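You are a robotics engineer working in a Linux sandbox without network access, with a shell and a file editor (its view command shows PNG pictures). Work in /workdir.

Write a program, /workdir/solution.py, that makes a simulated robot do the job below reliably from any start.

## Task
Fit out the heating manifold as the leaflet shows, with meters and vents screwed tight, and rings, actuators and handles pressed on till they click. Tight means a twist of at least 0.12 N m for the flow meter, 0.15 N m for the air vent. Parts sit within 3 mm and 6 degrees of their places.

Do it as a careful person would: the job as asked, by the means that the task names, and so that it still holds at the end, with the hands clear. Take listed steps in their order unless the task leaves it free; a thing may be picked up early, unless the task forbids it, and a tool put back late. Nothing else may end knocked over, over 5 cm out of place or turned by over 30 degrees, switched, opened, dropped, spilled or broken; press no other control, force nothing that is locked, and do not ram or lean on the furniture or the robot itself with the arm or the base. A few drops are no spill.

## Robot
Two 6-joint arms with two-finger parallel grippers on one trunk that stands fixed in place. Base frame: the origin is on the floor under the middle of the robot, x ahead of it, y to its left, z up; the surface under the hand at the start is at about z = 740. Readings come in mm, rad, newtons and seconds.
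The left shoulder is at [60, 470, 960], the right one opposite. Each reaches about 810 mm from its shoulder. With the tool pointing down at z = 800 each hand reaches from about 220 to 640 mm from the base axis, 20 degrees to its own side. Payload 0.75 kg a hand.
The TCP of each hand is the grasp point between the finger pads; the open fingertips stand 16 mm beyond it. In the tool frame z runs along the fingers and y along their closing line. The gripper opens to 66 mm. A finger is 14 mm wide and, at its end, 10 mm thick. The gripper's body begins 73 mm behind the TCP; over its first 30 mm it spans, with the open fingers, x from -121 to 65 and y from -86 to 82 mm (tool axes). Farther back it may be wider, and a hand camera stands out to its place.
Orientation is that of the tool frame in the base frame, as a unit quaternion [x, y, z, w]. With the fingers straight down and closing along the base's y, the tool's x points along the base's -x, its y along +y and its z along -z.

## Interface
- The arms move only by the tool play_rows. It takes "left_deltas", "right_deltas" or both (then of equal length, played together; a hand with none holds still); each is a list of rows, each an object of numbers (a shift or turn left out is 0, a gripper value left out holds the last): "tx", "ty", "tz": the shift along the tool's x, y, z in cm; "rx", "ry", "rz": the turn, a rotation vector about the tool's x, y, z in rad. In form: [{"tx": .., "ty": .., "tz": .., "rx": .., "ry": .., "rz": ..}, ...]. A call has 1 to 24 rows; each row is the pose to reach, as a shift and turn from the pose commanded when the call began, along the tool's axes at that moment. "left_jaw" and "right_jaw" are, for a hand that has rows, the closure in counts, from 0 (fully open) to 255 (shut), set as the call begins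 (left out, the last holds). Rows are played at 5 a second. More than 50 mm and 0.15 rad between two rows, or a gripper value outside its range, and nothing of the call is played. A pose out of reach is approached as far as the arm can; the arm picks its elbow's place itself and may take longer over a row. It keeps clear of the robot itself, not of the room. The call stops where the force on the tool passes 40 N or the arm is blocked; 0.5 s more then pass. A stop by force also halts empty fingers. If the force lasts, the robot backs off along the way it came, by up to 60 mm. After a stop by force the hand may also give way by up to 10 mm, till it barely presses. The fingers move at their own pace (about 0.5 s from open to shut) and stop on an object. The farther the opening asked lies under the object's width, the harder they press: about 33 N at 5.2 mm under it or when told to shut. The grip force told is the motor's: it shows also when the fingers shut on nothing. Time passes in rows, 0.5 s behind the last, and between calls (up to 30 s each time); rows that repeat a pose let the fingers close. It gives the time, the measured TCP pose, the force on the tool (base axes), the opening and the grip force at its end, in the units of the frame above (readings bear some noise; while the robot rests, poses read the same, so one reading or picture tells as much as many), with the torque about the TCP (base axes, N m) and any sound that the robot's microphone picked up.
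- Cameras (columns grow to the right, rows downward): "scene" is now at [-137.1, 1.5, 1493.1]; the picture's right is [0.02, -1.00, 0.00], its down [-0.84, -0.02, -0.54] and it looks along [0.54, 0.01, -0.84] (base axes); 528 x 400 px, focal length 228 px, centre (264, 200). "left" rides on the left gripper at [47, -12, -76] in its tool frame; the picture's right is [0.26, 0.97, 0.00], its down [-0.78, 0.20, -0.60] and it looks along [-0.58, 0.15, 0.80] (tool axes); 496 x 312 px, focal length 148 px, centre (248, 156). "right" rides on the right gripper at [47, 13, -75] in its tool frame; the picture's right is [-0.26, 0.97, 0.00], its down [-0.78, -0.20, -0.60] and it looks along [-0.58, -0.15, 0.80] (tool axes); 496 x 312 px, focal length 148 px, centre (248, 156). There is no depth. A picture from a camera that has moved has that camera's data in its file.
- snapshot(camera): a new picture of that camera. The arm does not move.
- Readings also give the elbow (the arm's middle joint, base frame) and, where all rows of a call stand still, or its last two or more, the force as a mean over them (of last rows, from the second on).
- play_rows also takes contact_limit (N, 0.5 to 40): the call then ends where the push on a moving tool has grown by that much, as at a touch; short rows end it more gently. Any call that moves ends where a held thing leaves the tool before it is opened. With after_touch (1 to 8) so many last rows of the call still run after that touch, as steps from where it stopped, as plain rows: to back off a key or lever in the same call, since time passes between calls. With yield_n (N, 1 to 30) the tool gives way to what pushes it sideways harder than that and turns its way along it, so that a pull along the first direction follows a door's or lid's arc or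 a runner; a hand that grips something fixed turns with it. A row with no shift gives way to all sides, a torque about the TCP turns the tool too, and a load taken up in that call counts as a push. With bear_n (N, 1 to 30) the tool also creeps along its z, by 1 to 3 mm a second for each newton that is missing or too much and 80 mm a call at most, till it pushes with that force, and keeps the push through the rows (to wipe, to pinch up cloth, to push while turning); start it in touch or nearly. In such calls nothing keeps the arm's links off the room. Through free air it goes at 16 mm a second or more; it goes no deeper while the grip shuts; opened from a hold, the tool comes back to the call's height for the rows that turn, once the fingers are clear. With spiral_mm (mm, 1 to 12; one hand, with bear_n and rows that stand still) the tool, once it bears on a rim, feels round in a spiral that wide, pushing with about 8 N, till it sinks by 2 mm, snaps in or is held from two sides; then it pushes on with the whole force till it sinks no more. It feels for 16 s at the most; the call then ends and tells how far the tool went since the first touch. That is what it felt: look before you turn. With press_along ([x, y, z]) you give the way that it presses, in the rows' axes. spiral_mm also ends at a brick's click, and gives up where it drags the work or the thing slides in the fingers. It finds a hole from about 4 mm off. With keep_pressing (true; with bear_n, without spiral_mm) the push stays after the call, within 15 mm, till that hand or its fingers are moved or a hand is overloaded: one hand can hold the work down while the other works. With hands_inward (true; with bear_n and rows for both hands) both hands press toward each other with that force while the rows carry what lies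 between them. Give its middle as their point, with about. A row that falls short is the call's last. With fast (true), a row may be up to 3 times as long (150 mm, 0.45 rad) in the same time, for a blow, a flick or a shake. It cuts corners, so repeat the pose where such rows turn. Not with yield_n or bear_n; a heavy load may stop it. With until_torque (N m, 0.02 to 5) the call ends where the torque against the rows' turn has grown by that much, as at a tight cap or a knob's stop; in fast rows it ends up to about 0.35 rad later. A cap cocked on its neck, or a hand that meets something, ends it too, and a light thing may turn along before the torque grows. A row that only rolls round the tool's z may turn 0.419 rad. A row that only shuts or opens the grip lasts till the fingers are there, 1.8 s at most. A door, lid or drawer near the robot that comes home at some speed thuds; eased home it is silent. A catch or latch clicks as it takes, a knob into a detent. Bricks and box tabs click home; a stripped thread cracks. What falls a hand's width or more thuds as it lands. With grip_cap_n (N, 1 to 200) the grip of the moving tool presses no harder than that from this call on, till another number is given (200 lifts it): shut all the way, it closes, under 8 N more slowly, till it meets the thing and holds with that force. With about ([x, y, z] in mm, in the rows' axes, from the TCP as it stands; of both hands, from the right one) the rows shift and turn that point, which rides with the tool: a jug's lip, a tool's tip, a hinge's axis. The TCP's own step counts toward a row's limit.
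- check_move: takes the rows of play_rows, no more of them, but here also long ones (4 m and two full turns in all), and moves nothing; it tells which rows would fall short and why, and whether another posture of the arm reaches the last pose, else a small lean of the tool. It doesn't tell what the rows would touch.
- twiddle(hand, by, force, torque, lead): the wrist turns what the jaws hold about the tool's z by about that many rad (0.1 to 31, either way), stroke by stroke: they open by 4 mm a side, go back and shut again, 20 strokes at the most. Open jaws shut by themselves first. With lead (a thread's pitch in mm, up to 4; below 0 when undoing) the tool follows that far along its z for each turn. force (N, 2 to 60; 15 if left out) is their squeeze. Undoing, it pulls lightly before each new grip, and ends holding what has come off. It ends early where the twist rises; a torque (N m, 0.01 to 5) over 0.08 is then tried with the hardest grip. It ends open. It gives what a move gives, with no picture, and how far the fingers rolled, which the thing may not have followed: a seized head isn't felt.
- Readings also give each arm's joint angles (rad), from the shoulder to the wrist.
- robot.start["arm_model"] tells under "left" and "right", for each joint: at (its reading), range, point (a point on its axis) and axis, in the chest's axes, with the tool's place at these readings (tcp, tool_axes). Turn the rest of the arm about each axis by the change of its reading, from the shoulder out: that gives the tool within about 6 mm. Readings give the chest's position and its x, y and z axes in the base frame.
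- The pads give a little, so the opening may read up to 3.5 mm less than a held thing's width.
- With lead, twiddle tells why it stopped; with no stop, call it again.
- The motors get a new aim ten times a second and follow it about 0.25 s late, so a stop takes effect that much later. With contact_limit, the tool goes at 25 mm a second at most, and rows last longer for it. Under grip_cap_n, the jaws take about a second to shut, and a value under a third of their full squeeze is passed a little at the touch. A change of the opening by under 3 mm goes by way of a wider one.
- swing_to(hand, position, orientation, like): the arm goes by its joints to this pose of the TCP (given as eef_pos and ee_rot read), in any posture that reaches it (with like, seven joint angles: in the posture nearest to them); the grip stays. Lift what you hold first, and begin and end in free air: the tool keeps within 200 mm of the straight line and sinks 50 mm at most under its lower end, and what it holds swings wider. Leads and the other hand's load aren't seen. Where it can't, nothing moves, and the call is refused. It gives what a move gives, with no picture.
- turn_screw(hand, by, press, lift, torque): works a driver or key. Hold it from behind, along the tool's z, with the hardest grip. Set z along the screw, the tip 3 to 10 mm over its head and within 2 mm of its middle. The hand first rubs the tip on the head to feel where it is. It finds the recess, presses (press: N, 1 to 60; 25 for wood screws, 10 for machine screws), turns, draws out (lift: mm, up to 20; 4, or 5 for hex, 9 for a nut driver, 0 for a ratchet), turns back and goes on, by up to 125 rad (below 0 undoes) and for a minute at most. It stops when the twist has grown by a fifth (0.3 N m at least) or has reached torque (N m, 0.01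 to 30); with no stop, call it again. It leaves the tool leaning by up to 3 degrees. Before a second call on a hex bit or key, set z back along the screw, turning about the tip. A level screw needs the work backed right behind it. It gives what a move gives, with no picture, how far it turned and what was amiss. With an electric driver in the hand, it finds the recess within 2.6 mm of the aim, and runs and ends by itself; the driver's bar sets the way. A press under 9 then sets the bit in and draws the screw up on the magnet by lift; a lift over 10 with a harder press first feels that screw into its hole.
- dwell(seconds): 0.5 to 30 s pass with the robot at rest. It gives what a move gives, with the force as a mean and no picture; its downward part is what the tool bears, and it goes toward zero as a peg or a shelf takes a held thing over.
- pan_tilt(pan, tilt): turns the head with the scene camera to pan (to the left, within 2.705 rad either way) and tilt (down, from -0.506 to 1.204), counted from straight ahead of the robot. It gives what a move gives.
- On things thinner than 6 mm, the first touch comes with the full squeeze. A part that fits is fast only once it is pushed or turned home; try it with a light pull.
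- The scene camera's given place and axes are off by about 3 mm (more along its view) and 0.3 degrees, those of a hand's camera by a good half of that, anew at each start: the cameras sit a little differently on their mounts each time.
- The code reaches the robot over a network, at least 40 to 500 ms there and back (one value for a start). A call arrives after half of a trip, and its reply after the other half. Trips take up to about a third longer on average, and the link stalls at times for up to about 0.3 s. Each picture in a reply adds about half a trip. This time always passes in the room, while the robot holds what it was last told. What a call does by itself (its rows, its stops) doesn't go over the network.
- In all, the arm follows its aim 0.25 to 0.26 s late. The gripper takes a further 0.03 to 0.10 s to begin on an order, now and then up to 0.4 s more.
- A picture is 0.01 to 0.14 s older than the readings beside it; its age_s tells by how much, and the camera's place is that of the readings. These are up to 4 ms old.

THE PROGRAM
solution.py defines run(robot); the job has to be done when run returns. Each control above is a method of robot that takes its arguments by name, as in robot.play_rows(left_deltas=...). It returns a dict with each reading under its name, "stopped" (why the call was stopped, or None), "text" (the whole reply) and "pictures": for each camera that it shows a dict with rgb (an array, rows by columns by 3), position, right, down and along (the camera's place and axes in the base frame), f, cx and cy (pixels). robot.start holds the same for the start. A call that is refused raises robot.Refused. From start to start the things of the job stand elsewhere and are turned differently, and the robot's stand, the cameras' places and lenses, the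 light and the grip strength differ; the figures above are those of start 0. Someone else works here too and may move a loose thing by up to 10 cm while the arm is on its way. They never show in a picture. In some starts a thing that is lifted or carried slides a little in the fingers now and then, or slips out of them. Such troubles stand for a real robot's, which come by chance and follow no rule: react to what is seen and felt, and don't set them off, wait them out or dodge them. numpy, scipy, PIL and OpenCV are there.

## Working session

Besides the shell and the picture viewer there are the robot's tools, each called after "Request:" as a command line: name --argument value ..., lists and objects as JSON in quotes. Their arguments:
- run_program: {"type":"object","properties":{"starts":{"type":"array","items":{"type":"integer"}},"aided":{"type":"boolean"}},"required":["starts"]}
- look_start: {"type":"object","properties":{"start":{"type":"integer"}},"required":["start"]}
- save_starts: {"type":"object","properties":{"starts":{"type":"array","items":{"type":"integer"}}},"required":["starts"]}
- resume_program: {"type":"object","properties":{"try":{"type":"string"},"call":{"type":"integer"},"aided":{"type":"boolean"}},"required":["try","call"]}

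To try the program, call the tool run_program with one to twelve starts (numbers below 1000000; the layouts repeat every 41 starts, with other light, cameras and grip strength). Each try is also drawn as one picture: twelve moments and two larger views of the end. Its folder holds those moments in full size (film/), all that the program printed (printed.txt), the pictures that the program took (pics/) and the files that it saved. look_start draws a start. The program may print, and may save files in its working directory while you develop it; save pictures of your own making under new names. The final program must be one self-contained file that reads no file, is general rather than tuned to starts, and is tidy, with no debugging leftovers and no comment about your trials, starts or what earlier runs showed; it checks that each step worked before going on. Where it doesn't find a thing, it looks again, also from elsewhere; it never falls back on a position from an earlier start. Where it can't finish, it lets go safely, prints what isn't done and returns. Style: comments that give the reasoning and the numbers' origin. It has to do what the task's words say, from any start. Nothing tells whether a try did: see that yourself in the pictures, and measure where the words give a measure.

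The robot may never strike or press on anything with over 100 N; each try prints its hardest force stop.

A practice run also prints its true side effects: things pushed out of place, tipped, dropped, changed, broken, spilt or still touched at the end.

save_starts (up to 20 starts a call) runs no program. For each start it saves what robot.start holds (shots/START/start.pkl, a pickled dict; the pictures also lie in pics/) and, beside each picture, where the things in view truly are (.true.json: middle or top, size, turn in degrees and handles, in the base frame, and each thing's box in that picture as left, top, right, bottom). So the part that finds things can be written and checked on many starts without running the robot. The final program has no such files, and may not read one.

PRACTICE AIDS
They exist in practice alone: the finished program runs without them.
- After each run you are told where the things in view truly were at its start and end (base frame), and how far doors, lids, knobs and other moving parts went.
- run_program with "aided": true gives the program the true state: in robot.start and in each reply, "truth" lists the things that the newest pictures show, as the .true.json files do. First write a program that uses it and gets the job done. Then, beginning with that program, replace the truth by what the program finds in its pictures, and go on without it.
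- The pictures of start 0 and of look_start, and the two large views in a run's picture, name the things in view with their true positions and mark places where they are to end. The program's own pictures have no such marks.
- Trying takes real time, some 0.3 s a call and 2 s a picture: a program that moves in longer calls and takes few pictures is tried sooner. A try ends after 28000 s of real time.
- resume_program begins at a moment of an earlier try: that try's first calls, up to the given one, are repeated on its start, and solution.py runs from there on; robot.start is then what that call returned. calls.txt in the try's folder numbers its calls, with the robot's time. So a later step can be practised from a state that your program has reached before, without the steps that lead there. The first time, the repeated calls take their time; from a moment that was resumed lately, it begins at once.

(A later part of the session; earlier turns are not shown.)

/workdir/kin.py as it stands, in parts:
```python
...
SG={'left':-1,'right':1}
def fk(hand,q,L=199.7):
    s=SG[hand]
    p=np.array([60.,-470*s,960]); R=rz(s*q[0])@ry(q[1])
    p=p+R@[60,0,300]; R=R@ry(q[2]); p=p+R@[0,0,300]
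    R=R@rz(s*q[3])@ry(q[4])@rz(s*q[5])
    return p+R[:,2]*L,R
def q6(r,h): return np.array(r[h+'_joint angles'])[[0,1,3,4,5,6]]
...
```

Request:
run_program --starts '[0,1,2]'

```text
start 0: the program ran to its end; ended at 185 s after 193 calls; force stops 0; side effects: none; picture: runs/005_start0/film.png
truly, at the start (base frame, mm): valve insert middle [364.0, 105.0, 769.0], turned 51.0 degrees; valve insert middle [621.0, 183.0, 755.0], turned -154.0 degrees; valve insert middle [571.0, 57.0, 769.0], turned -51.0 degrees; dial thermometer middle [499.0, 139.0, 771.0], turned 95.0 degrees; inlet cap middle [296.0, 119.0, 750.0], turned 94.0 degrees; dial thermometer middle [309.0, -33.0, 757.0], turned 104.0 degrees; inlet cap middle [423.0, -175.0, 750.0], turned 18.0 degrees; flow meter middle [359.0, 55.0, 790.0], turned 101.0 degrees; lock ring middle [403.0, 259.0, 746.0], turned -105.0 degrees; valve actuator middle [559.0, 140.0, 780.0], turned 136.0 degrees; flow meter middle [438.0, 90.0, 790.0], turned 116.0 degrees; lock ring middle [336.0, 255.0, 746.0], turned -111.0 degrees; valve actuator middle [501.0, 274.0, 766.0], turned 127.0 degrees; flow meter middle [537.0, -48.0, 790.0], turned -70.0 degrees; lock ring middle [541.0, -151.0, 746.0], turned 156.0 degrees; valve actuator middle [643.0, 130.0, 766.0], turned -13.0 degrees
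truly, at the end (base frame, mm): valve insert middle [364.0, 105.0, 769.0], turned 51.0 degrees; valve insert middle [621.0, 183.0, 755.0], turned -154.0 degrees; valve insert middle [571.0, 57.0, 769.0], turned -51.0 degrees; dial thermometer middle [499.0, 139.0, 771.0], turned 95.0 degrees; inlet cap middle [296.0, 119.0, 750.0], turned 94.0 degrees; dial thermometer middle [309.0, -33.0, 757.0], turned 104.0 degrees; inlet cap middle [423.0, -175.0, 750.0], turned 18.0 degrees; flow meter middle [359.0, 55.0, 790.0], turned 101.0 degrees; lock ring middle [403.0, 259.0, 746.0], turned -105.0 degrees; valve actuator middle [559.0, 140.0, 780.0], turned 136.0 degrees; flow meter middle [438.0, 90.0, 790.0], turned 116.0 degrees; lock ring middle [336.0, 255.0, 746.0], turned -111.0 degrees; valve actuator middle [501.0, 274.0, 766.0], turned 127.0 degrees; flow meter middle [537.0, -48.0, 790.0], turned -70.0 degrees; lock ring middle [541.0, -151.0, 746.0], turned 156.0 degrees; valve actuator middle [643.0, 130.0, 766.0], turned -13.0 degrees
[0.513606   0.32009117 1.40526255 0.         1.41623894 0.16454015] (array([ 450., -250.,  980.]), array([[-9.39692621e-01, -3.42020143e-01,  1.99569485e-16],
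       [-3.42020143e-01,  9.39692621e-01,  1.12086881e-16],
       [-2.70121533e-16,  4.48513314e-17, -1.00000000e+00]]))
clock: 185.2
left_eef_pos: [432.2, 293.7, 1034.1]
left_ee_rot: [0.002, 1.0, 0.006, -0.01]
left_ft_force: [-0.3, -0.2, -0.1]
left_moment: [0.01, -0.01, -0.01]
left_width: 65.9
left_finger_force: 0.1
left_joint angles: [0.443, 0.195, 0.0, 1.405, -0.002, 1.566, 0.44]
left_elbow: [167.3, 422.2, 1245.2]
right_eef_pos: [448.1, -251.4, 969.6]
right_ee_rot: [-0.178, 0.984, -0.005, -0.012]
right_ft_force: [-0.9, 0.2, 0.0]
right_moment: [0.01, -0.02, 0.04]
right_width: 66.0
right_finger_force: 0.0
right_joint angles: [0.513, 0.339, 0.0, 1.414, -0.002, 1.417, 0.155]
right_elbow: [200.5, -394.6, 1224.8]
right joints allow a turn about the tool's z of: [2.793, -3.142]
chest position: [0.1, 0.1, 959.9]
chest axes: [[1.0, 0.0, 0.0], [0.0, 1.0, 0.0], [0.0, 0.0, 1.0]]
head pan, tilt: [0.023, 0.995] dict_keys(['stopped', 'text', 'clock', 'left_eef_pos', 'left_ee_rot', 'left_ft_force', 'left_moment', 'left_width', 'left_finger_force', 'left_joint angles', 'left_elbow', 'right_eef_pos', 'right_ee_rot', 'right_ft_force', 'right_moment', 'right_width', 'right_finger_force', 'right_joint angles', 'right_elbow', "right joints allow a turn about the tool's z of", 'chest position', 'chest axes', 'head pan, tilt', 'pictures']) dict_keys([])
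real 1797871663.1848712 1797871744.669594

start 1: the program ran to its end; ended at 239 s after 193 calls; force stops 0; side effects: none; picture: runs/005_start1/film.png
truly, at the start (base frame, mm): valve insert middle [495.0, 397.0, 751.0], turned -160.0 degrees; valve insert middle [290.0, 72.0, 755.0], turned 28.0 degrees; valve insert middle [475.0, 125.0, 769.0], turned 180.0 degrees; dial thermometer middle [550.0, 53.0, 771.0], turned 118.0 degrees; inlet cap middle [466.0, 257.0, 764.0], turned 164.0 degrees; dial thermometer middle [545.0, 267.0, 771.0], turned 96.0 degrees; inlet cap middle [412.0, -46.0, 750.0], turned -142.0 degrees; flow meter middle [294.0, 154.0, 776.0], turned -77.0 degrees; lock ring middle [352.0, 101.0, 760.0], turned 140.0 degrees; valve actuator middle [614.0, 203.0, 766.0], turned -93.0 degrees; flow meter middle [538.0, 365.0, 776.0], turned 21.0 degrees; lock ring middle [424.0, 379.0, 746.0], turned 2.0 degrees; valve actuator middle [638.0, 308.0, 766.0], turned 69.0 degrees; flow meter middle [414.0, 255.0, 791.0], turned 69.0 degrees; lock ring middle [448.0, 42.0, 760.0], turned -170.0 degrees; valve actuator middle [349.0, 219.0, 780.0], turned 70.0 degrees
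truly, at the end (base frame, mm): valve insert middle [495.0, 397.0, 751.0], turned -160.0 degrees; valve insert middle [290.0, 72.0, 755.0], turned 28.0 degrees; valve insert middle [475.0, 125.0, 769.0], turned 180.0 degrees; dial thermometer middle [550.0, 53.0, 771.0], turned 118.0 degrees; inlet cap middle [466.0, 257.0, 764.0], turned 164.0 degrees; dial thermometer middle [545.0, 267.0, 771.0], turned 96.0 degrees; inlet cap middle [412.0, -46.0, 750.0], turned -142.0 degrees; flow meter middle [294.0, 154.0, 776.0], turned -77.0 degrees; lock ring middle [352.0, 101.0, 760.0], turned 140.0 degrees; valve actuator middle [614.0, 203.0, 766.0], turned -93.0 degrees; flow meter middle [538.0, 365.0, 776.0], turned 21.0 degrees; lock ring middle [424.0, 379.0, 746.0], turned 2.0 degrees; valve actuator middle [638.0, 308.0, 766.0], turned 69.0 degrees; flow meter middle [414.0, 255.0, 791.0], turned 69.0 degrees; lock ring middle [448.0, 42.0, 760.0], turned -170.0 degrees; valve actuator middle [349.0, 219.0, 780.0], turned 70.0 degrees
[0.513606   0.32009117 1.40526255 0.         1.41623894 0.16454015] (array([ 450., -250.,  980.]), array([[-9.39692621e-01, -3.42020143e-01,  1.99569485e-16],
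       [-3.42020143e-01,  9.39692621e-01,  1.12086881e-16],
       [-2.70121533e-16,  4.48513314e-17, -1.00000000e+00]]))
clock: 239.1
left_eef_pos: [343.2, 290.9, 1079.2]
left_ee_rot: [0.002, 1.0, 0.006, -0.01]
left_ft_force: [0.4, 0.3, 0.0]
left_moment: [0.03, 0.0, -0.01]
left_width: 66.0
left_finger_force: 0.1
left_joint angles: [0.564, -0.065, 0.0, 1.583, 0.0, 1.648, 0.56]
left_elbow: [93.1, 447.6, 1263.7]
right_eef_pos: [447.7, -251.7, 969.8]
right_ee_rot: [-0.178, 0.984, -0.005, -0.013]
right_ft_force: [-0.2, -0.9, 0.1]
right_moment: [-0.01, 0.04, 0.05]
right_width: 66.0
right_finger_force: 0.0
right_joint angles: [0.513, 0.339, 0.0, 1.414, 0.0, 1.419, 0.154]
right_elbow: [197.6, -392.1, 1221.7]
right joints allow a turn about the tool's z of: [2.793, -3.142]
chest position: [0.1, 0.1, 960.0]
chest axes: [[1.0, 0.0, 0.0], [0.0, 1.0, 0.0], [0.0, 0.0, 1.0]]
head pan, tilt: [0.208, 0.859] dict_keys(['stopped', 'text', 'clock', 'left_eef_pos', 'left_ee_rot', 'left_ft_force', 'left_moment', 'left_width', 'left_finger_force', 'left_joint angles', 'left_elbow', 'right_eef_pos', 'right_ee_rot', 'right_ft_force', 'right_moment', 'right_width', 'right_finger_force', 'right_joint angles', 'right_elbow', "right joints allow a turn about the tool's z of", 'chest position', 'chest axes', 'head pan, tilt', 'pictures']) dict_keys([])
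real 1797871663.231686 1797871759.802066

start 2: the program ran to its end; ended at 171 s after 193 calls; force stops 0; side effects: none; picture: runs/005_start2/film.png
truly, at the start (base frame, mm): valve insert middle [296.0, 245.0, 755.0], turned -9.0 degrees; valve insert middle [631.0, 229.0, 755.0], turned 142.0 degrees; valve insert middle [391.0, 264.0, 769.0], turned 38.0 degrees; dial thermometer middle [625.0, 299.0, 757.0], turned 82.0 degrees; inlet cap middle [435.0, 342.0, 750.0], turned -97.0 degrees; dial thermometer middle [518.0, -48.0, 757.0], turned -87.0 degrees; inlet cap middle [323.0, 12.0, 764.0], turned 7.0 degrees; flow meter middle [462.0, 240.0, 790.0], turned -32.0 degrees; lock ring middle [325.0, 299.0, 760.0], turned -70.0 degrees; valve actuator middle [511.0, 362.0, 766.0], turned 171.0 degrees; flow meter middle [561.0, 304.0, 790.0], turned -152.0 degrees; lock ring middle [344.0, 184.0, 760.0], turned 85.0 degrees; valve actuator middle [439.0, -54.0, 766.0], turned 2.0 degrees; flow meter middle [573.0, -64.0, 776.0], turned -54.0 degrees; lock ring middle [572.0, 217.0, 760.0], turned -7.0 degrees; valve actuator middle [471.0, 122.0, 780.0], turned 25.0 degrees
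truly, at the end (base frame, mm): valve insert middle [296.0, 245.0, 755.0], turned -9.0 degrees; valve insert middle [631.0, 229.0, 755.0], turned 142.0 degrees; valve insert middle [391.0, 264.0, 769.0], turned 38.0 degrees; dial thermometer middle [625.0, 299.0, 757.0], turned 82.0 degrees; inlet cap middle [435.0, 342.0, 750.0], turned -97.0 degrees; dial thermometer middle [518.0, -48.0, 757.0], turned -87.0 degrees; inlet cap middle [323.0, 12.0, 764.0], turned 7.0 degrees; flow meter middle [462.0, 240.0, 790.0], turned -32.0 degrees; lock ring middle [325.0, 299.0, 760.0], turned -70.0 degrees; valve actuator middle [511.0, 362.0, 766.0], turned 171.0 degrees; flow meter middle [561.0, 304.0, 790.0], turned -152.0 degrees; lock ring middle [344.0, 184.0, 760.0], turned 85.0 degrees; valve actuator middle [439.0, -54.0, 766.0], turned 2.0 degrees; flow meter middle [573.0, -64.0, 776.0], turned -54.0 degrees; lock ring middle [572.0, 217.0, 760.0], turned -7.0 degrees; valve actuator middle [471.0, 122.0, 780.0], turned 25.0 degrees
[0.513606   0.32009117 1.40526255 0.         1.41623894 0.16454015] (array([ 450., -250.,  980.]), array([[-9.39692621e-01, -3.42020143e-01,  1.99569485e-16],
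       [-3.42020143e-01,  9.39692621e-01,  1.12086881e-16],
       [-2.70121533e-16,  4.48513314e-17, -1.00000000e+00]]))
clock: 171.3
left_eef_pos: [371.0, 380.7, 1126.0]
left_ee_rot: [0.0, 1.0, 0.001, -0.01]
left_ft_force: [0.4, 0.8, -0.1]
left_moment: [-0.02, 0.0, 0.0]
left_width: 66.2
left_finger_force: 0.0
left_joint angles: [0.278, -0.086, 0.0, 1.45, 0.003, 1.796, 0.278]
left_elbow: [93.3, 458.6, 1263.0]
right_eef_pos: [448.2, -250.9, 970.3]
right_ee_rot: [-0.177, 0.984, -0.004, -0.013]
right_ft_force: [-1.3, -0.9, -0.2]
right_moment: [0.01, 0.0, 0.01]
right_width: 65.8
right_finger_force: 0.1
right_joint angles: [0.515, 0.339, 0.0, 1.41, 0.0, 1.421, 0.157]
right_elbow: [195.9, -392.2, 1221.7]
right joints allow a turn about the tool's z of: [2.793, -3.142]
chest position: [0.2, -0.1, 960.1]
chest axes: [[1.0, 0.0, 0.0], [0.0, 1.0, 0.0], [0.0, 0.0, 1.0]]
head pan, tilt: [0.058, 0.827] dict_keys(['stopped', 'text', 'clock', 'left_eef_pos', 'left_ee_rot', 'left_ft_force', 'left_moment', 'left_width', 'left_finger_force', 'left_joint angles', 'left_elbow', 'right_eef_pos', 'right_ee_rot', 'right_ft_force', 'right_moment', 'right_width', 'right_finger_force', 'right_joint angles', 'right_elbow', "right joints allow a turn about the tool's z of", 'chest position', 'chest axes', 'head pan, tilt', 'pictures']) dict_keys([])
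real 1797871662.7364492 1797871739.563928
```

```bash
cd /workdir; python3 - <<'E'
import pickle,numpy as np
from kin import *
np.set_printoptions(linewidth=220,suppress=True,precision=1)
for s in (0,1):
  L=pickle.load(open(f'runs/005_start{s}/log.pkl','rb'))
  for j in range(6):
    S=[l for l in L if l['j']==j]
    q0=L[0]['cmd'][j]
    if s==0: print(j,'cmd',np.array([(l['cmd'][j]-q0)*1000 for l in S]).round().astype(int))
    print(j,'ik ',np.array([(ik('right',l['right_eef_pos'],Rot.from_quat(l['right_ee_rot']).as_matrix())[j]-q0)*1000 for l in S]).round().astype(int))
    if s==0:print(j,'rd ',np.array([(q6(l,'right')[j]-q0)*1000 for l in S]).round().astype(int))
  print(np.array([l['right_ft_force'] for l in L if l['j']==1])[:,2])
E
```

```text
0 cmd [  3   6   9  12  15  18  21  24  21  18  15  12   9   6   3   0  -3  -6  -9 -12 -15 -18 -21 -24 -21 -18 -15 -12  -9  -6  -3   0]
0 ik  [  2   2   3   6   7  13  16  17  17  17  17  17  17  14   8   5   1  -1  -5  -7  -9 -11 -18 -19 -20 -20 -20 -17 -13 -12  -7  -4]
0 rd  [  1   1   3   6   6  13  17  17  17  17  17  17  17  13   8   4   1  -1  -4  -8 -10 -11 -18 -20 -20 -20 -20 -17 -13 -13  -8  -4]
1 cmd [  5  10  15  20  25  30  35  40  35  30  25  20  15  10   5   0  -5 -10 -15 -20 -25 -30 -35 -40 -35 -30 -25 -20 -15 -10  -5   0]
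1 ik  [21 21 21 23 35 37 41 43 45 44 44 46 45 44 39 31 30 26 19 14  5  4 -4 -4 -6 -6 -7 -6 -7 -6 -4  9]
1 rd  [24 24 24 26 38 40 43 45 47 47 47 47 47 47 41 33 33 27 20 15  8  6 -2 -4 -4 -4 -4 -4 -4 -4 -2 10]
2 cmd [  5  10  15  20  25  30  35  40  35  30  25  20  15  10   5   0  -5 -10 -15 -20 -25 -30 -35 -40 -35 -30 -25 -20 -15 -10  -5   0]
2 ik  [ 11  15  23  26  32  36  40  43  43  40  41  35  26  23  22  19  16   6   6  -6  -6 -18 -17 -30 -30 -28 -22 -18  -7  -4   2   2]
2 rd  [  9  12  21  24  31  33  37  38  38  38  38  31  24  21  19  17  14   5   3  -7 -10 -19 -19 -30 -30 -30 -23 -21 -10  -7   0   0]
3 cmd [ 10  20  30  40  50  60  70  80  70  60  50  40  30  20  10   0 -10 -20 -30 -40 -50 -60 -70 -80 -70 -60 -50 -40 -30 -20 -10   0]
3 ik  [  3  16  25  33  48  53  66  72  72  61  51  43  32  25  11   4  -5 -15 -26 -36 -47 -58 -67 -77 -71 -66 -53 -44 -36 -26 -16  -7]
3 rd  [  3  16  24  31  49  54  66  72  72  61  51  44  33  24  12   5  -5 -16 -26 -37 -47 -58 -66 -77 -72 -65 -52 -44 -37 -24 -16  -7]
4 cmd [ 10  20  30  40  50  60  70  80  70  60  50  40  30  20  10   0 -10 -20 -30 -40 -50 -60 -70 -80 -70 -60 -50 -40 -30 -20 -10   0]
4 ik  [ 11  17  26  40  45  54  63  73  70  62  52  41  33  19  12   2 -15 -15 -31 -37 -50 -53 -64 -74 -70 -61 -62 -41 -38 -32 -14  -6]
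4 rd  [ 13  17  29  40  45  55  66  75  71  62  55  41  36  20  15   3 -13 -15 -28 -35 -49 -51 -62 -72 -70 -62 -60 -41 -37 -28 -13  -4]
5 cmd [ 10  20  30  40  50  60  70  80  70  60  50  40  30  20  10   0 -10 -20 -30 -40 -50 -60 -70 -80 -70 -60 -50 -40 -30 -20 -10   0]
5 ik  [  9  15  24  30  47  50  70  77  72  68  56  37  33  20  16  10  -5 -11 -21 -36 -41 -50 -70 -75 -72 -64 -59 -42 -32 -27 -15  -9]
5 rd  [  6  15  22  29  46  50  69  76  69  67  55  36  32  17  13   8  -6 -13 -22 -36 -41 -52 -69 -76 -72 -66 -60 -43 -36 -29 -17 -10]
[-0.5  0.6  0.7  0.5 -0.3  0.1 -0.3  0.5 -0.7 -0.7 -0.2 -0.2 -1.  -1.3 -0.1 -0.1 -1.6 -1.3 -0.5 -0.8 -0.5 -0.6 -0.2 -1.5 -0.4  0.   1.5  1.   1.1  0.7  0.9 -1.1]
0 ik  [  2   2   4   5   8  13  16  19  19  19  19  17  15  11   9   7   4  -1  -4  -6  -7 -11 -14 -17 -17 -17 -18 -17 -15 -12 -11  -7]
1 ik  [ 21  20  20  27  29  36  42  46  47  47  47  45  46  45  40  33  28  23  17  16   3   1  -4  -9 -10  -9 -10 -10  -5  -5  -3   4]
2 ik  [  9  16  19  24  26  30  34  41  39  41  38  30  30  21  21  13  10   3   0 -12  -9 -15 -18 -26 -25 -25 -23 -23  -8  -8  -3   4]
3 ik  [ 11  21  30  38  47  56  65  74  71  63  55  41  33  23  16   7 -12 -17 -23 -38 -44 -53 -69 -75 -74 -65 -54 -45 -36 -21 -10  -3]
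4 ik  [  9  12  29  30  45  61  66  81  77  65  48  47  34  28  10   8 -12 -18 -30 -36 -49 -57 -65 -74 -78 -61 -55 -46 -33 -25 -18  -2]
5 ik  [  4  18  24  34  48  47  59  71  71  69  53  48  36  23  19   6  -7 -11 -24 -36 -46 -48 -58 -71 -71 -69 -57 -45 -43 -31 -14  -9]
[ 0.9 -0.4  0.5 -0.3  0.9  0.1  0.5  0.8 -0.5 -0.1 -0.3 -0.2 -0.2 -1.  -0.1 -0.8 -0.9 -1.3 -0.2 -1.5  0.2 -0.8 -0.1  0.3 -2.  -0.4  0.5  0.5  0.5  1.2  0.1  0.7]
```

```bash
cd /workdir; python3 - <<'E'
import pickle,numpy as np
from kin import *
np.set_printoptions(linewidth=220,suppress=True,precision=2)
for s in (0,1,2):
  L=pickle.load(open(f'runs/005_start{s}/log.pkl','rb'))
  E=[]
  for l in L:
    p,R=fk('right',q6(l,'right'))
    E.append([*(l['right_eef_pos']-p),*Rot.from_matrix(Rot.from_quat(l['right_ee_rot']).as_matrix()@R.T).as_rotvec()*1000])
  E=np.array(E); print(E.mean(0),E.std(0))
  print(np.array([q6(l,'right') for l in L[:12]]).T*1000)
  print(np.array([l['clock'] for l in L[:12]]))
E
cat > solution.py <<'E'
import sys; sys.path.insert(0,'/workdir')
import numpy as np, pickle, time
from kin import *
def run(robot):
    log=[]; rng=np.random.default_rng(1)
    def keep(r,**k):
        log.append({**{a:b for a,b in r.items() if a not in('text','truth')},**k})
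    keep(robot.start)
    def swing(h,p,R):
        q=ik(h,p,R)
        r=robot.swing_to(hand=h,position=list(map(float,p)),orientation=Rot.from_matrix(R).as_quat().tolist(),like=[*map(float,q[:2]),0.,*map(float,q[2:])])
        return r,q
    for h,o in (('right','left'),('left','right')):
        s=SG[h]
        swing(o,[330,520*s,1050],down(0))
        n=0
        while n<50:
            p=np.array([rng.uniform(300,600),rng.uniform(-450,100) if h=='right' else rng.uniform(-100,400),rng.uniform(930,1020)])
            az=np.degrees(np.arctan2(p[1]+470*s,p[0]-60))
            t=rng.uniform(0,30); a=rng.uniform(0,2*np.pi)
            R=Rot.from_rotvec(np.radians(t)*np.array([np.cos(a),np.sin(a),0])).as_matrix()@down(az+rng.uniform(-130,130))
            q=ik(h,p,R)
            if q is None or q[2]<0.4 or abs(q[5])>2.9 or q[4]>2.1: continue
            try: r,q=swing(h,p,R)
            except robot.Refused as e: continue
            n+=1
            r['pictures']=robot.snapshot(camera=h)['pictures']; keep(r,cmd=q,hand=h)
            if n%10==0:
                # the same pose again, reached from both sides of every joint
                for d in (1,-1):
                    q2=q+d*np.array([.03,-.04,-.03,.06,.06,.06])
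                    robot.play_rows(**{h+'_deltas':[row(*fk(h,q),*fk(h,(q+q2)/2)),row(*fk(h,q),*fk(h,q2))]})
                    r=robot.play_rows(**{h+'_deltas':[row(*fk(h,q2),*fk(h,(q+q2)/2)),row(*fk(h,q2),*fk(h,q))]})
                    r['pictures']=robot.snapshot(camera=h)['pictures']; keep(r,cmd=q,hand=h,back=d)
    swing('left',[330,520,1050],down(0))
    r=robot.snapshot(camera='scene'); keep(r)
    pickle.dump(log,open('log.pkl','wb'))
E
```

```text
[-0.36 -0.13  0.16  0.29 -0.51 -0.85] [0.22 0.27 0.37 1.03 1.27 1.  ]
[[ 515.  515.  515.  517.  520.  520.  527.  531.  531.  531.  531.  531.]
 [ 354.  351.  351.  349.  349.  349.  349.  349.  349.  349.  347.  347.]
 [1403. 1407. 1407. 1407. 1407. 1407. 1407. 1410. 1410. 1410. 1410. 1410.]
 [  -3.   -3.   -2.   -2.   -2.   -2.   -2.   -2.   -2.   -2.   -2.   -2.]
 [1419. 1419. 1419. 1421. 1421. 1422. 1422. 1415. 1417. 1417. 1417. 1419.]
 [ 173.  171.  166.  166.  166.  166.  166.  166.  166.  166.  166.  164.]]
[ 1.4  2.4  3.3  4.3  5.2  6.2  7.1  8.   8.9  9.9 10.8 11.7]
[-0.35 -0.2   0.16  0.27 -0.74 -0.78] [0.23 0.24 0.36 1.05 1.22 0.97]
[[ 515.  515.  515.  518.  518.  522.  527.  529.  532.  532.  532.  532.]
 [ 354.  353.  351.  351.  349.  349.  349.  349.  349.  347.  347.  347.]
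 [1400. 1401. 1407. 1407. 1407. 1408. 1408. 1408. 1408. 1408. 1408. 1408.]
 [  -2.   -2.   -3.   -3.    0.    0.    0.    0.   -2.   -2.   -2.   -2.]
 [1424. 1422. 1419. 1419. 1415. 1421. 1421. 1421. 1417. 1417. 1421. 1422.]
 [ 173.  171.  171.  171.  162.  162.  162.  164.  164.  164.  164.  164.]]
[ 1.6  2.8  4.   5.2  6.4  7.7  8.9 10.1 11.3 12.5 13.8 15. ]
[-0.38 -0.09  0.12  0.35 -0.53 -0.26] [0.25 0.27 0.29 1.05 1.11 1.13]
[[ 515.  515.  515.  517.  518.  520.  524.  525.  532.  532.  532.  532.]
 [ 354.  353.  353.  351.  351.  351.  351.  349.  349.  349.  349.  349.]
 [1401. 1403. 1405. 1408. 1408. 1408. 1408. 1410. 1410. 1410. 1410. 1410.]
 [   0.    0.    0.    0.    2.    2.    2.    2.    0.    0.    0.    0.]
 [1422. 1421. 1421. 1414. 1414. 1415. 1415. 1415. 1421. 1419. 1414. 1414.]
 [ 169.  169.  169.  169.  162.  162.  162.  162.  162.  162.  162.  162.]]
[ 1.6  2.5  3.3  4.3  5.2  6.1  6.9  7.8  8.7  9.6 10.5 11.4]
```

Request:
run_program --starts '[0,10,11]'

```text
start 0: the program ran to its end; ended at 327 s after 264 calls; force stops 0; side effects: none; picture: runs/006_start0/film.png
truly, at the start (base frame, mm): valve insert middle [364.0, 105.0, 769.0], turned 51.0 degrees; valve insert middle [621.0, 183.0, 755.0], turned -154.0 degrees; valve insert middle [571.0, 57.0, 769.0], turned -51.0 degrees; dial thermometer middle [499.0, 139.0, 771.0], turned 95.0 degrees; inlet cap middle [296.0, 119.0, 750.0], turned 94.0 degrees; dial thermometer middle [309.0, -33.0, 757.0], turned 104.0 degrees; inlet cap middle [423.0, -175.0, 750.0], turned 18.0 degrees; flow meter middle [359.0, 55.0, 790.0], turned 101.0 degrees; lock ring middle [403.0, 259.0, 746.0], turned -105.0 degrees; valve actuator middle [559.0, 140.0, 780.0],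 turned 136.0 degrees; flow meter middle [438.0, 90.0, 790.0], turned 116.0 degrees; lock ring middle [336.0, 255.0, 746.0], turned -111.0 degrees; valve actuator middle [501.0, 274.0, 766.0], turned 127.0 degrees; flow meter middle [537.0, -48.0, 790.0], turned -70.0 degrees; lock ring middle [541.0, -151.0, 746.0], turned 156.0 degrees; valve actuator middle [643.0, 130.0, 766.0], turned -13.0 degrees
truly, at the end (base frame, mm): valve insert middle [364.0, 105.0, 769.0], turned 51.0 degrees; valve insert middle [621.0, 183.0, 755.0], turned -154.0 degrees; valve insert middle [571.0, 57.0, 769.0], turned -51.0 degrees; dial thermometer middle [499.0, 139.0, 771.0], turned 95.0 degrees; inlet cap middle [296.0, 119.0, 750.0], turned 94.0 degrees; dial thermometer middle [309.0, -33.0, 757.0], turned 104.0 degrees; inlet cap middle [423.0, -175.0, 750.0], turned 18.0 degrees; flow meter middle [359.0, 55.0, 790.0], turned 101.0 degrees; lock ring middle [403.0, 259.0, 746.0], turned -105.0 degrees; valve actuator middle [559.0, 140.0, 780.0], turned 136.0 degrees; flow meter middle [438.0, 90.0, 790.0], turned 116.0 degrees; lock ring middle [336.0, 255.0, 746.0], turned -111.0 degrees; valve actuator middle [501.0, 274.0, 766.0], turned 127.0 degrees; flow meter middle [537.0, -48.0, 790.0], turned -70.0 degrees; lock ring middle [541.0, -151.0, 746.0], turned 156.0 degrees; valve actuator middle [643.0, 130.0, 766.0], turned -13.0 degrees

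start 10: the program ran to its end; ended at 303 s after 264 calls; force stops 0; side effects: none; picture: runs/006_start10/film.png
truly, at the start (base frame, mm): valve insert middle [300.0, 167.0, 755.0], turned 178.0 degrees; valve insert middle [376.0, 242.0, 769.0], turned 115.0 degrees; valve insert middle [532.0, 134.0, 769.0], turned -124.0 degrees; dial thermometer middle [408.0, 331.0, 752.0], turned 127.0 degrees; inlet cap middle [364.0, -58.0, 750.0], turned 141.0 degrees; dial thermometer middle [455.0, 205.0, 771.0], turned -155.0 degrees; inlet cap middle [545.0, -47.0, 750.0], turned 83.0 degrees; flow meter middle [495.0, 48.0, 764.0], turned -139.0 degrees; lock ring middle [637.0, 209.0, 746.0], turned 77.0 degrees; valve actuator middle [461.0, 383.0, 760.0], turned 172.0 degrees; flow meter middle [606.0, 336.0, 776.0], turned -35.0 degrees; lock ring middle [510.0, 70.0, 760.0], turned 3.0 degrees; valve actuator middle [522.0, 219.0, 780.0], turned 103.0 degrees; flow meter middle [350.0, 375.0, 776.0], turned 113.0 degrees; lock ring middle [310.0, 70.0, 754.0], turned 2.0 degrees; valve actuator middle [405.0, 98.0, 780.0], turned 129.0 degrees
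truly, at the end (base frame, mm): valve insert middle [300.0, 167.0, 755.0], turned 178.0 degrees; valve insert middle [376.0, 242.0, 769.0], turned 115.0 degrees; valve insert middle [532.0, 134.0, 769.0], turned -124.0 degrees; dial thermometer middle [408.0, 331.0, 752.0], turned 127.0 degrees; inlet cap middle [364.0, -58.0, 750.0], turned 141.0 degrees; dial thermometer middle [455.0, 205.0, 771.0], turned -155.0 degrees; inlet cap middle [545.0, -47.0, 750.0], turned 83.0 degrees; flow meter middle [495.0, 48.0, 764.0], turned -139.0 degrees; lock ring middle [637.0, 209.0, 746.0], turned 77.0 degrees; valve actuator middle [461.0, 383.0, 760.0], turned 172.0 degrees; flow meter middle [606.0, 336.0, 776.0], turned -35.0 degrees; lock ring middle [510.0, 70.0, 760.0], turned 3.0 degrees; valve actuator middle [522.0, 219.0, 780.0], turned 103.0 degrees; flow meter middle [350.0, 375.0, 776.0], turned 113.0 degrees; lock ring middle [310.0, 70.0, 754.0], turned 2.0 degrees; valve actuator middle [405.0, 98.0, 780.0], turned 129.0 degrees

start 11: the program ran to its end; ended at 292 s after 264 calls; force stops 0; side effects: none; picture: runs/006_start11/film.png
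truly, at the start (base frame, mm): valve insert middle [447.0, -53.0, 755.0], turned 61.0 degrees; valve insert middle [290.0, -36.0, 755.0], turned -71.0 degrees; valve insert middle [545.0, 196.0, 769.0], turned -157.0 degrees; dial thermometer middle [650.0, 285.0, 757.0], turned 106.0 degrees; inlet cap middle [341.0, -85.0, 750.0], turned -29.0 degrees; dial thermometer middle [563.0, -51.0, 757.0], turned -96.0 degrees; inlet cap middle [306.0, 35.0, 758.0], turned -91.0 degrees; flow meter middle [341.0, 226.0, 764.0], turned 89.0 degrees; lock ring middle [304.0, 180.0, 746.0], turned -139.0 degrees; valve actuator middle [581.0, 345.0, 760.0], turned -18.0 degrees; flow meter middle [636.0, 223.0, 750.0], turned 88.0 degrees; lock ring middle [380.0, 333.0, 746.0], turned 151.0 degrees; valve actuator middle [488.0, 342.0, 766.0], turned 92.0 degrees; flow meter middle [454.0, 196.0, 790.0], turned -95.0 degrees; lock ring middle [299.0, 292.0, 746.0], turned -62.0 degrees; valve actuator middle [554.0, 133.0, 780.0], turned -90.0 degrees
truly, at the end (base frame, mm): valve insert middle [447.0, -53.0, 755.0], turned 61.0 degrees; valve insert middle [290.0, -36.0, 755.0], turned -71.0 degrees; valve insert middle [545.0, 196.0, 769.0], turned -157.0 degrees; dial thermometer middle [650.0, 285.0, 757.0], turned 106.0 degrees; inlet cap middle [341.0, -85.0, 750.0], turned -29.0 degrees; dial thermometer middle [563.0, -51.0, 757.0], turned -96.0 degrees; inlet cap middle [306.0, 35.0, 758.0], turned -91.0 degrees; flow meter middle [341.0, 226.0, 764.0], turned 89.0 degrees; lock ring middle [304.0, 180.0, 746.0], turned -139.0 degrees; valve actuator middle [581.0, 345.0, 760.0], turned -18.0 degrees; flow meter middle [636.0, 223.0, 750.0], turned 88.0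 degrees; lock ring middle [380.0, 333.0, 746.0], turned 151.0 degrees; valve actuator middle [488.0, 342.0, 766.0], turned 92.0 degrees; flow meter middle [454.0, 196.0, 790.0], turned -95.0 degrees; lock ring middle [299.0, 292.0, 746.0], turned -62.0 degrees; valve actuator middle [554.0, 133.0, 780.0], turned -90.0 degrees
```

```bash
cd /workdir; cat > sfm0.py <<'E'
import pickle,numpy as np,cv2,sys
from kin import *
def load(run):
    L=pickle.load(open(f'runs/{run}/log.pkl','rb')); V=[]
    for l in L:
        if 'hand' in l:
            c=l['pictures'][l['hand']]
            V.append(dict(hand=l['hand'],img=c['rgb'],p=np.array(c['position']),R=np.array([c['right'],c['down'],c['along']]).T,f=c['f'],q=q6(l,l['hand']),cmd=l['cmd'],back=l.get('back',0),tp=np.array(l[l['hand']+'_eef_pos']),tR=Rot.from_quat(l[l['hand']+'_ee_rot']).as_matrix()))
    return V,L
X0,X1,Y0,Y1=200,900,-700,700
def ortho(img,p,R,f,res=1.0,z=740,cx=247.5,cy=155.5):
    xs=np.arange(X1,X0,-res); ys=np.arange(Y1,Y0,-res)
    P=np.stack(np.broadcast_arrays(xs[:,None],ys[None,:],z),-1)
    c=(P-p)@R; zz=np.maximum(c[...,2],1e-3)
    u=(c[...,0]/zz*f+cx).astype('f'); v=(c[...,1]/zz*f+cy).astype('f')
    return cv2.remap(img,u,v,cv2.INTER_CUBIC)
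if __name__=='__main__':
    V,L=load('006_start0')
    ims=[ortho(v['img'],v['p'],v['R'],v['f'],2) for v in V[0:60:8]]
    W=np.vstack([np.hstack(ims[i:i+2]) for i in range(0,8,2)])
    cv2.imwrite('v/a.png',W[...,::-1])
    for h in ('left','right'):
        m=np.max([v['img'].max(2) for v in V if v['hand']==h],0)
        cv2.imwrite(f'v/fm_{h}.png',m)
E
python3 sfm0.py
```

```text
(no output)
```

View /workdir/v/a.png

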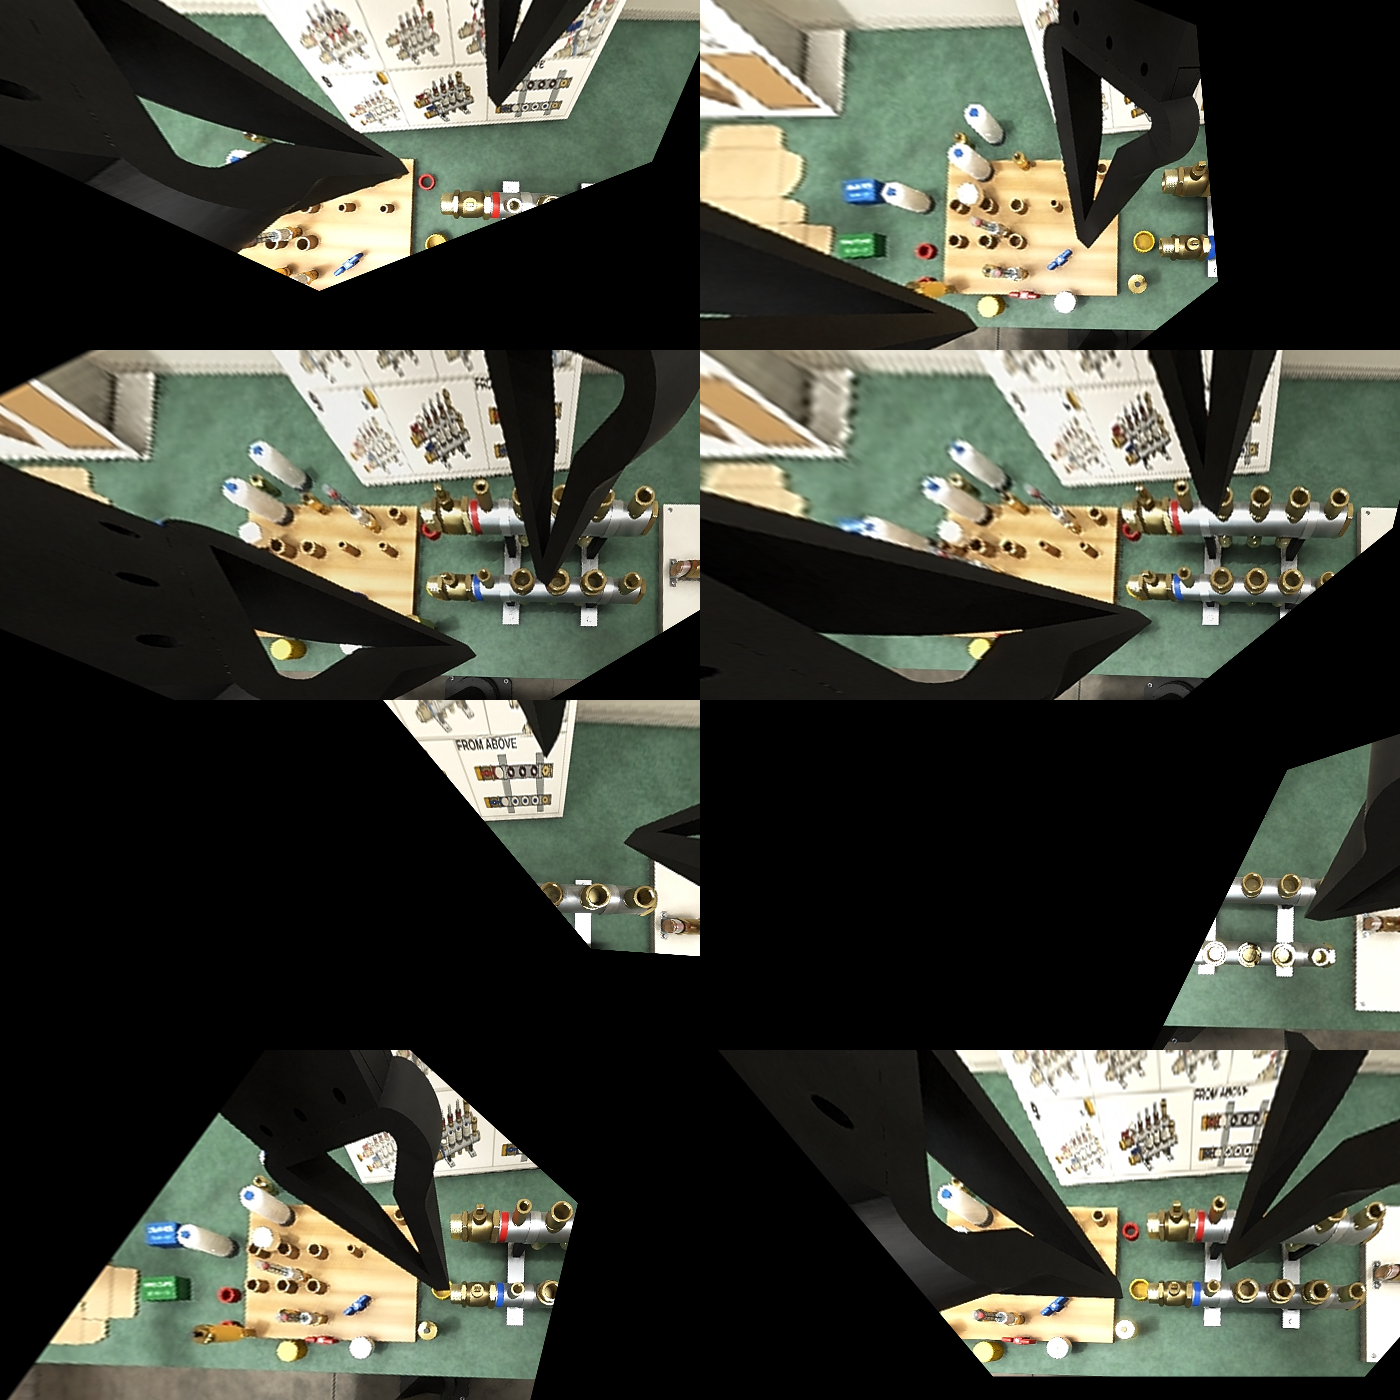

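```bash
cd /workdir; cat > t1.py <<'E'
from sfm0 import *
V,L=load('006_start0')
def cloth(img):
    f=img.astype('f')+1; r,g,b=f[...,0],f[...,1],f[...,2]
    m=(g/r>1.15)&(g/r<2.2)&(g/b>1.0)&(g/b<1.5)&(g>35)&(g<250)
    return cv2.erode(m.astype('u1'),np.ones((5,5))).astype('f')
def band(v,res=1.5):
    m=cloth(v['img']); l=np.log(v['img'].astype('f').sum(2)+3)
    o=ortho(np.dstack([l*m,m]),v['p'],v['R'],v['f'],res)
    a=cv2.GaussianBlur(o,(0,0),1.5/res);b=cv2.GaussianBlur(o,(0,0),6/res)
    return np.where(o[...,1]>.95,a[...,0]/(a[...,1]+1e-6)-b[...,0]/(b[...,1]+1e-6),0)
ims=[np.clip(128+band(v)*2000,0,255)[60:,200:800] for v in [V[i] for i in (0,8,16,24,48,56)]]
cv2.imwrite('v/a.png',np.vstack([np.hstack(ims[i:i+2]) for i in range(0,6,2)]))
E
python3 t1.py
```

```text
[ WARN:0@0.349] global loadsave.cpp:1063 imwrite_ Unsupported depth image for selected encoder is fallbacked to CV_8U.
```

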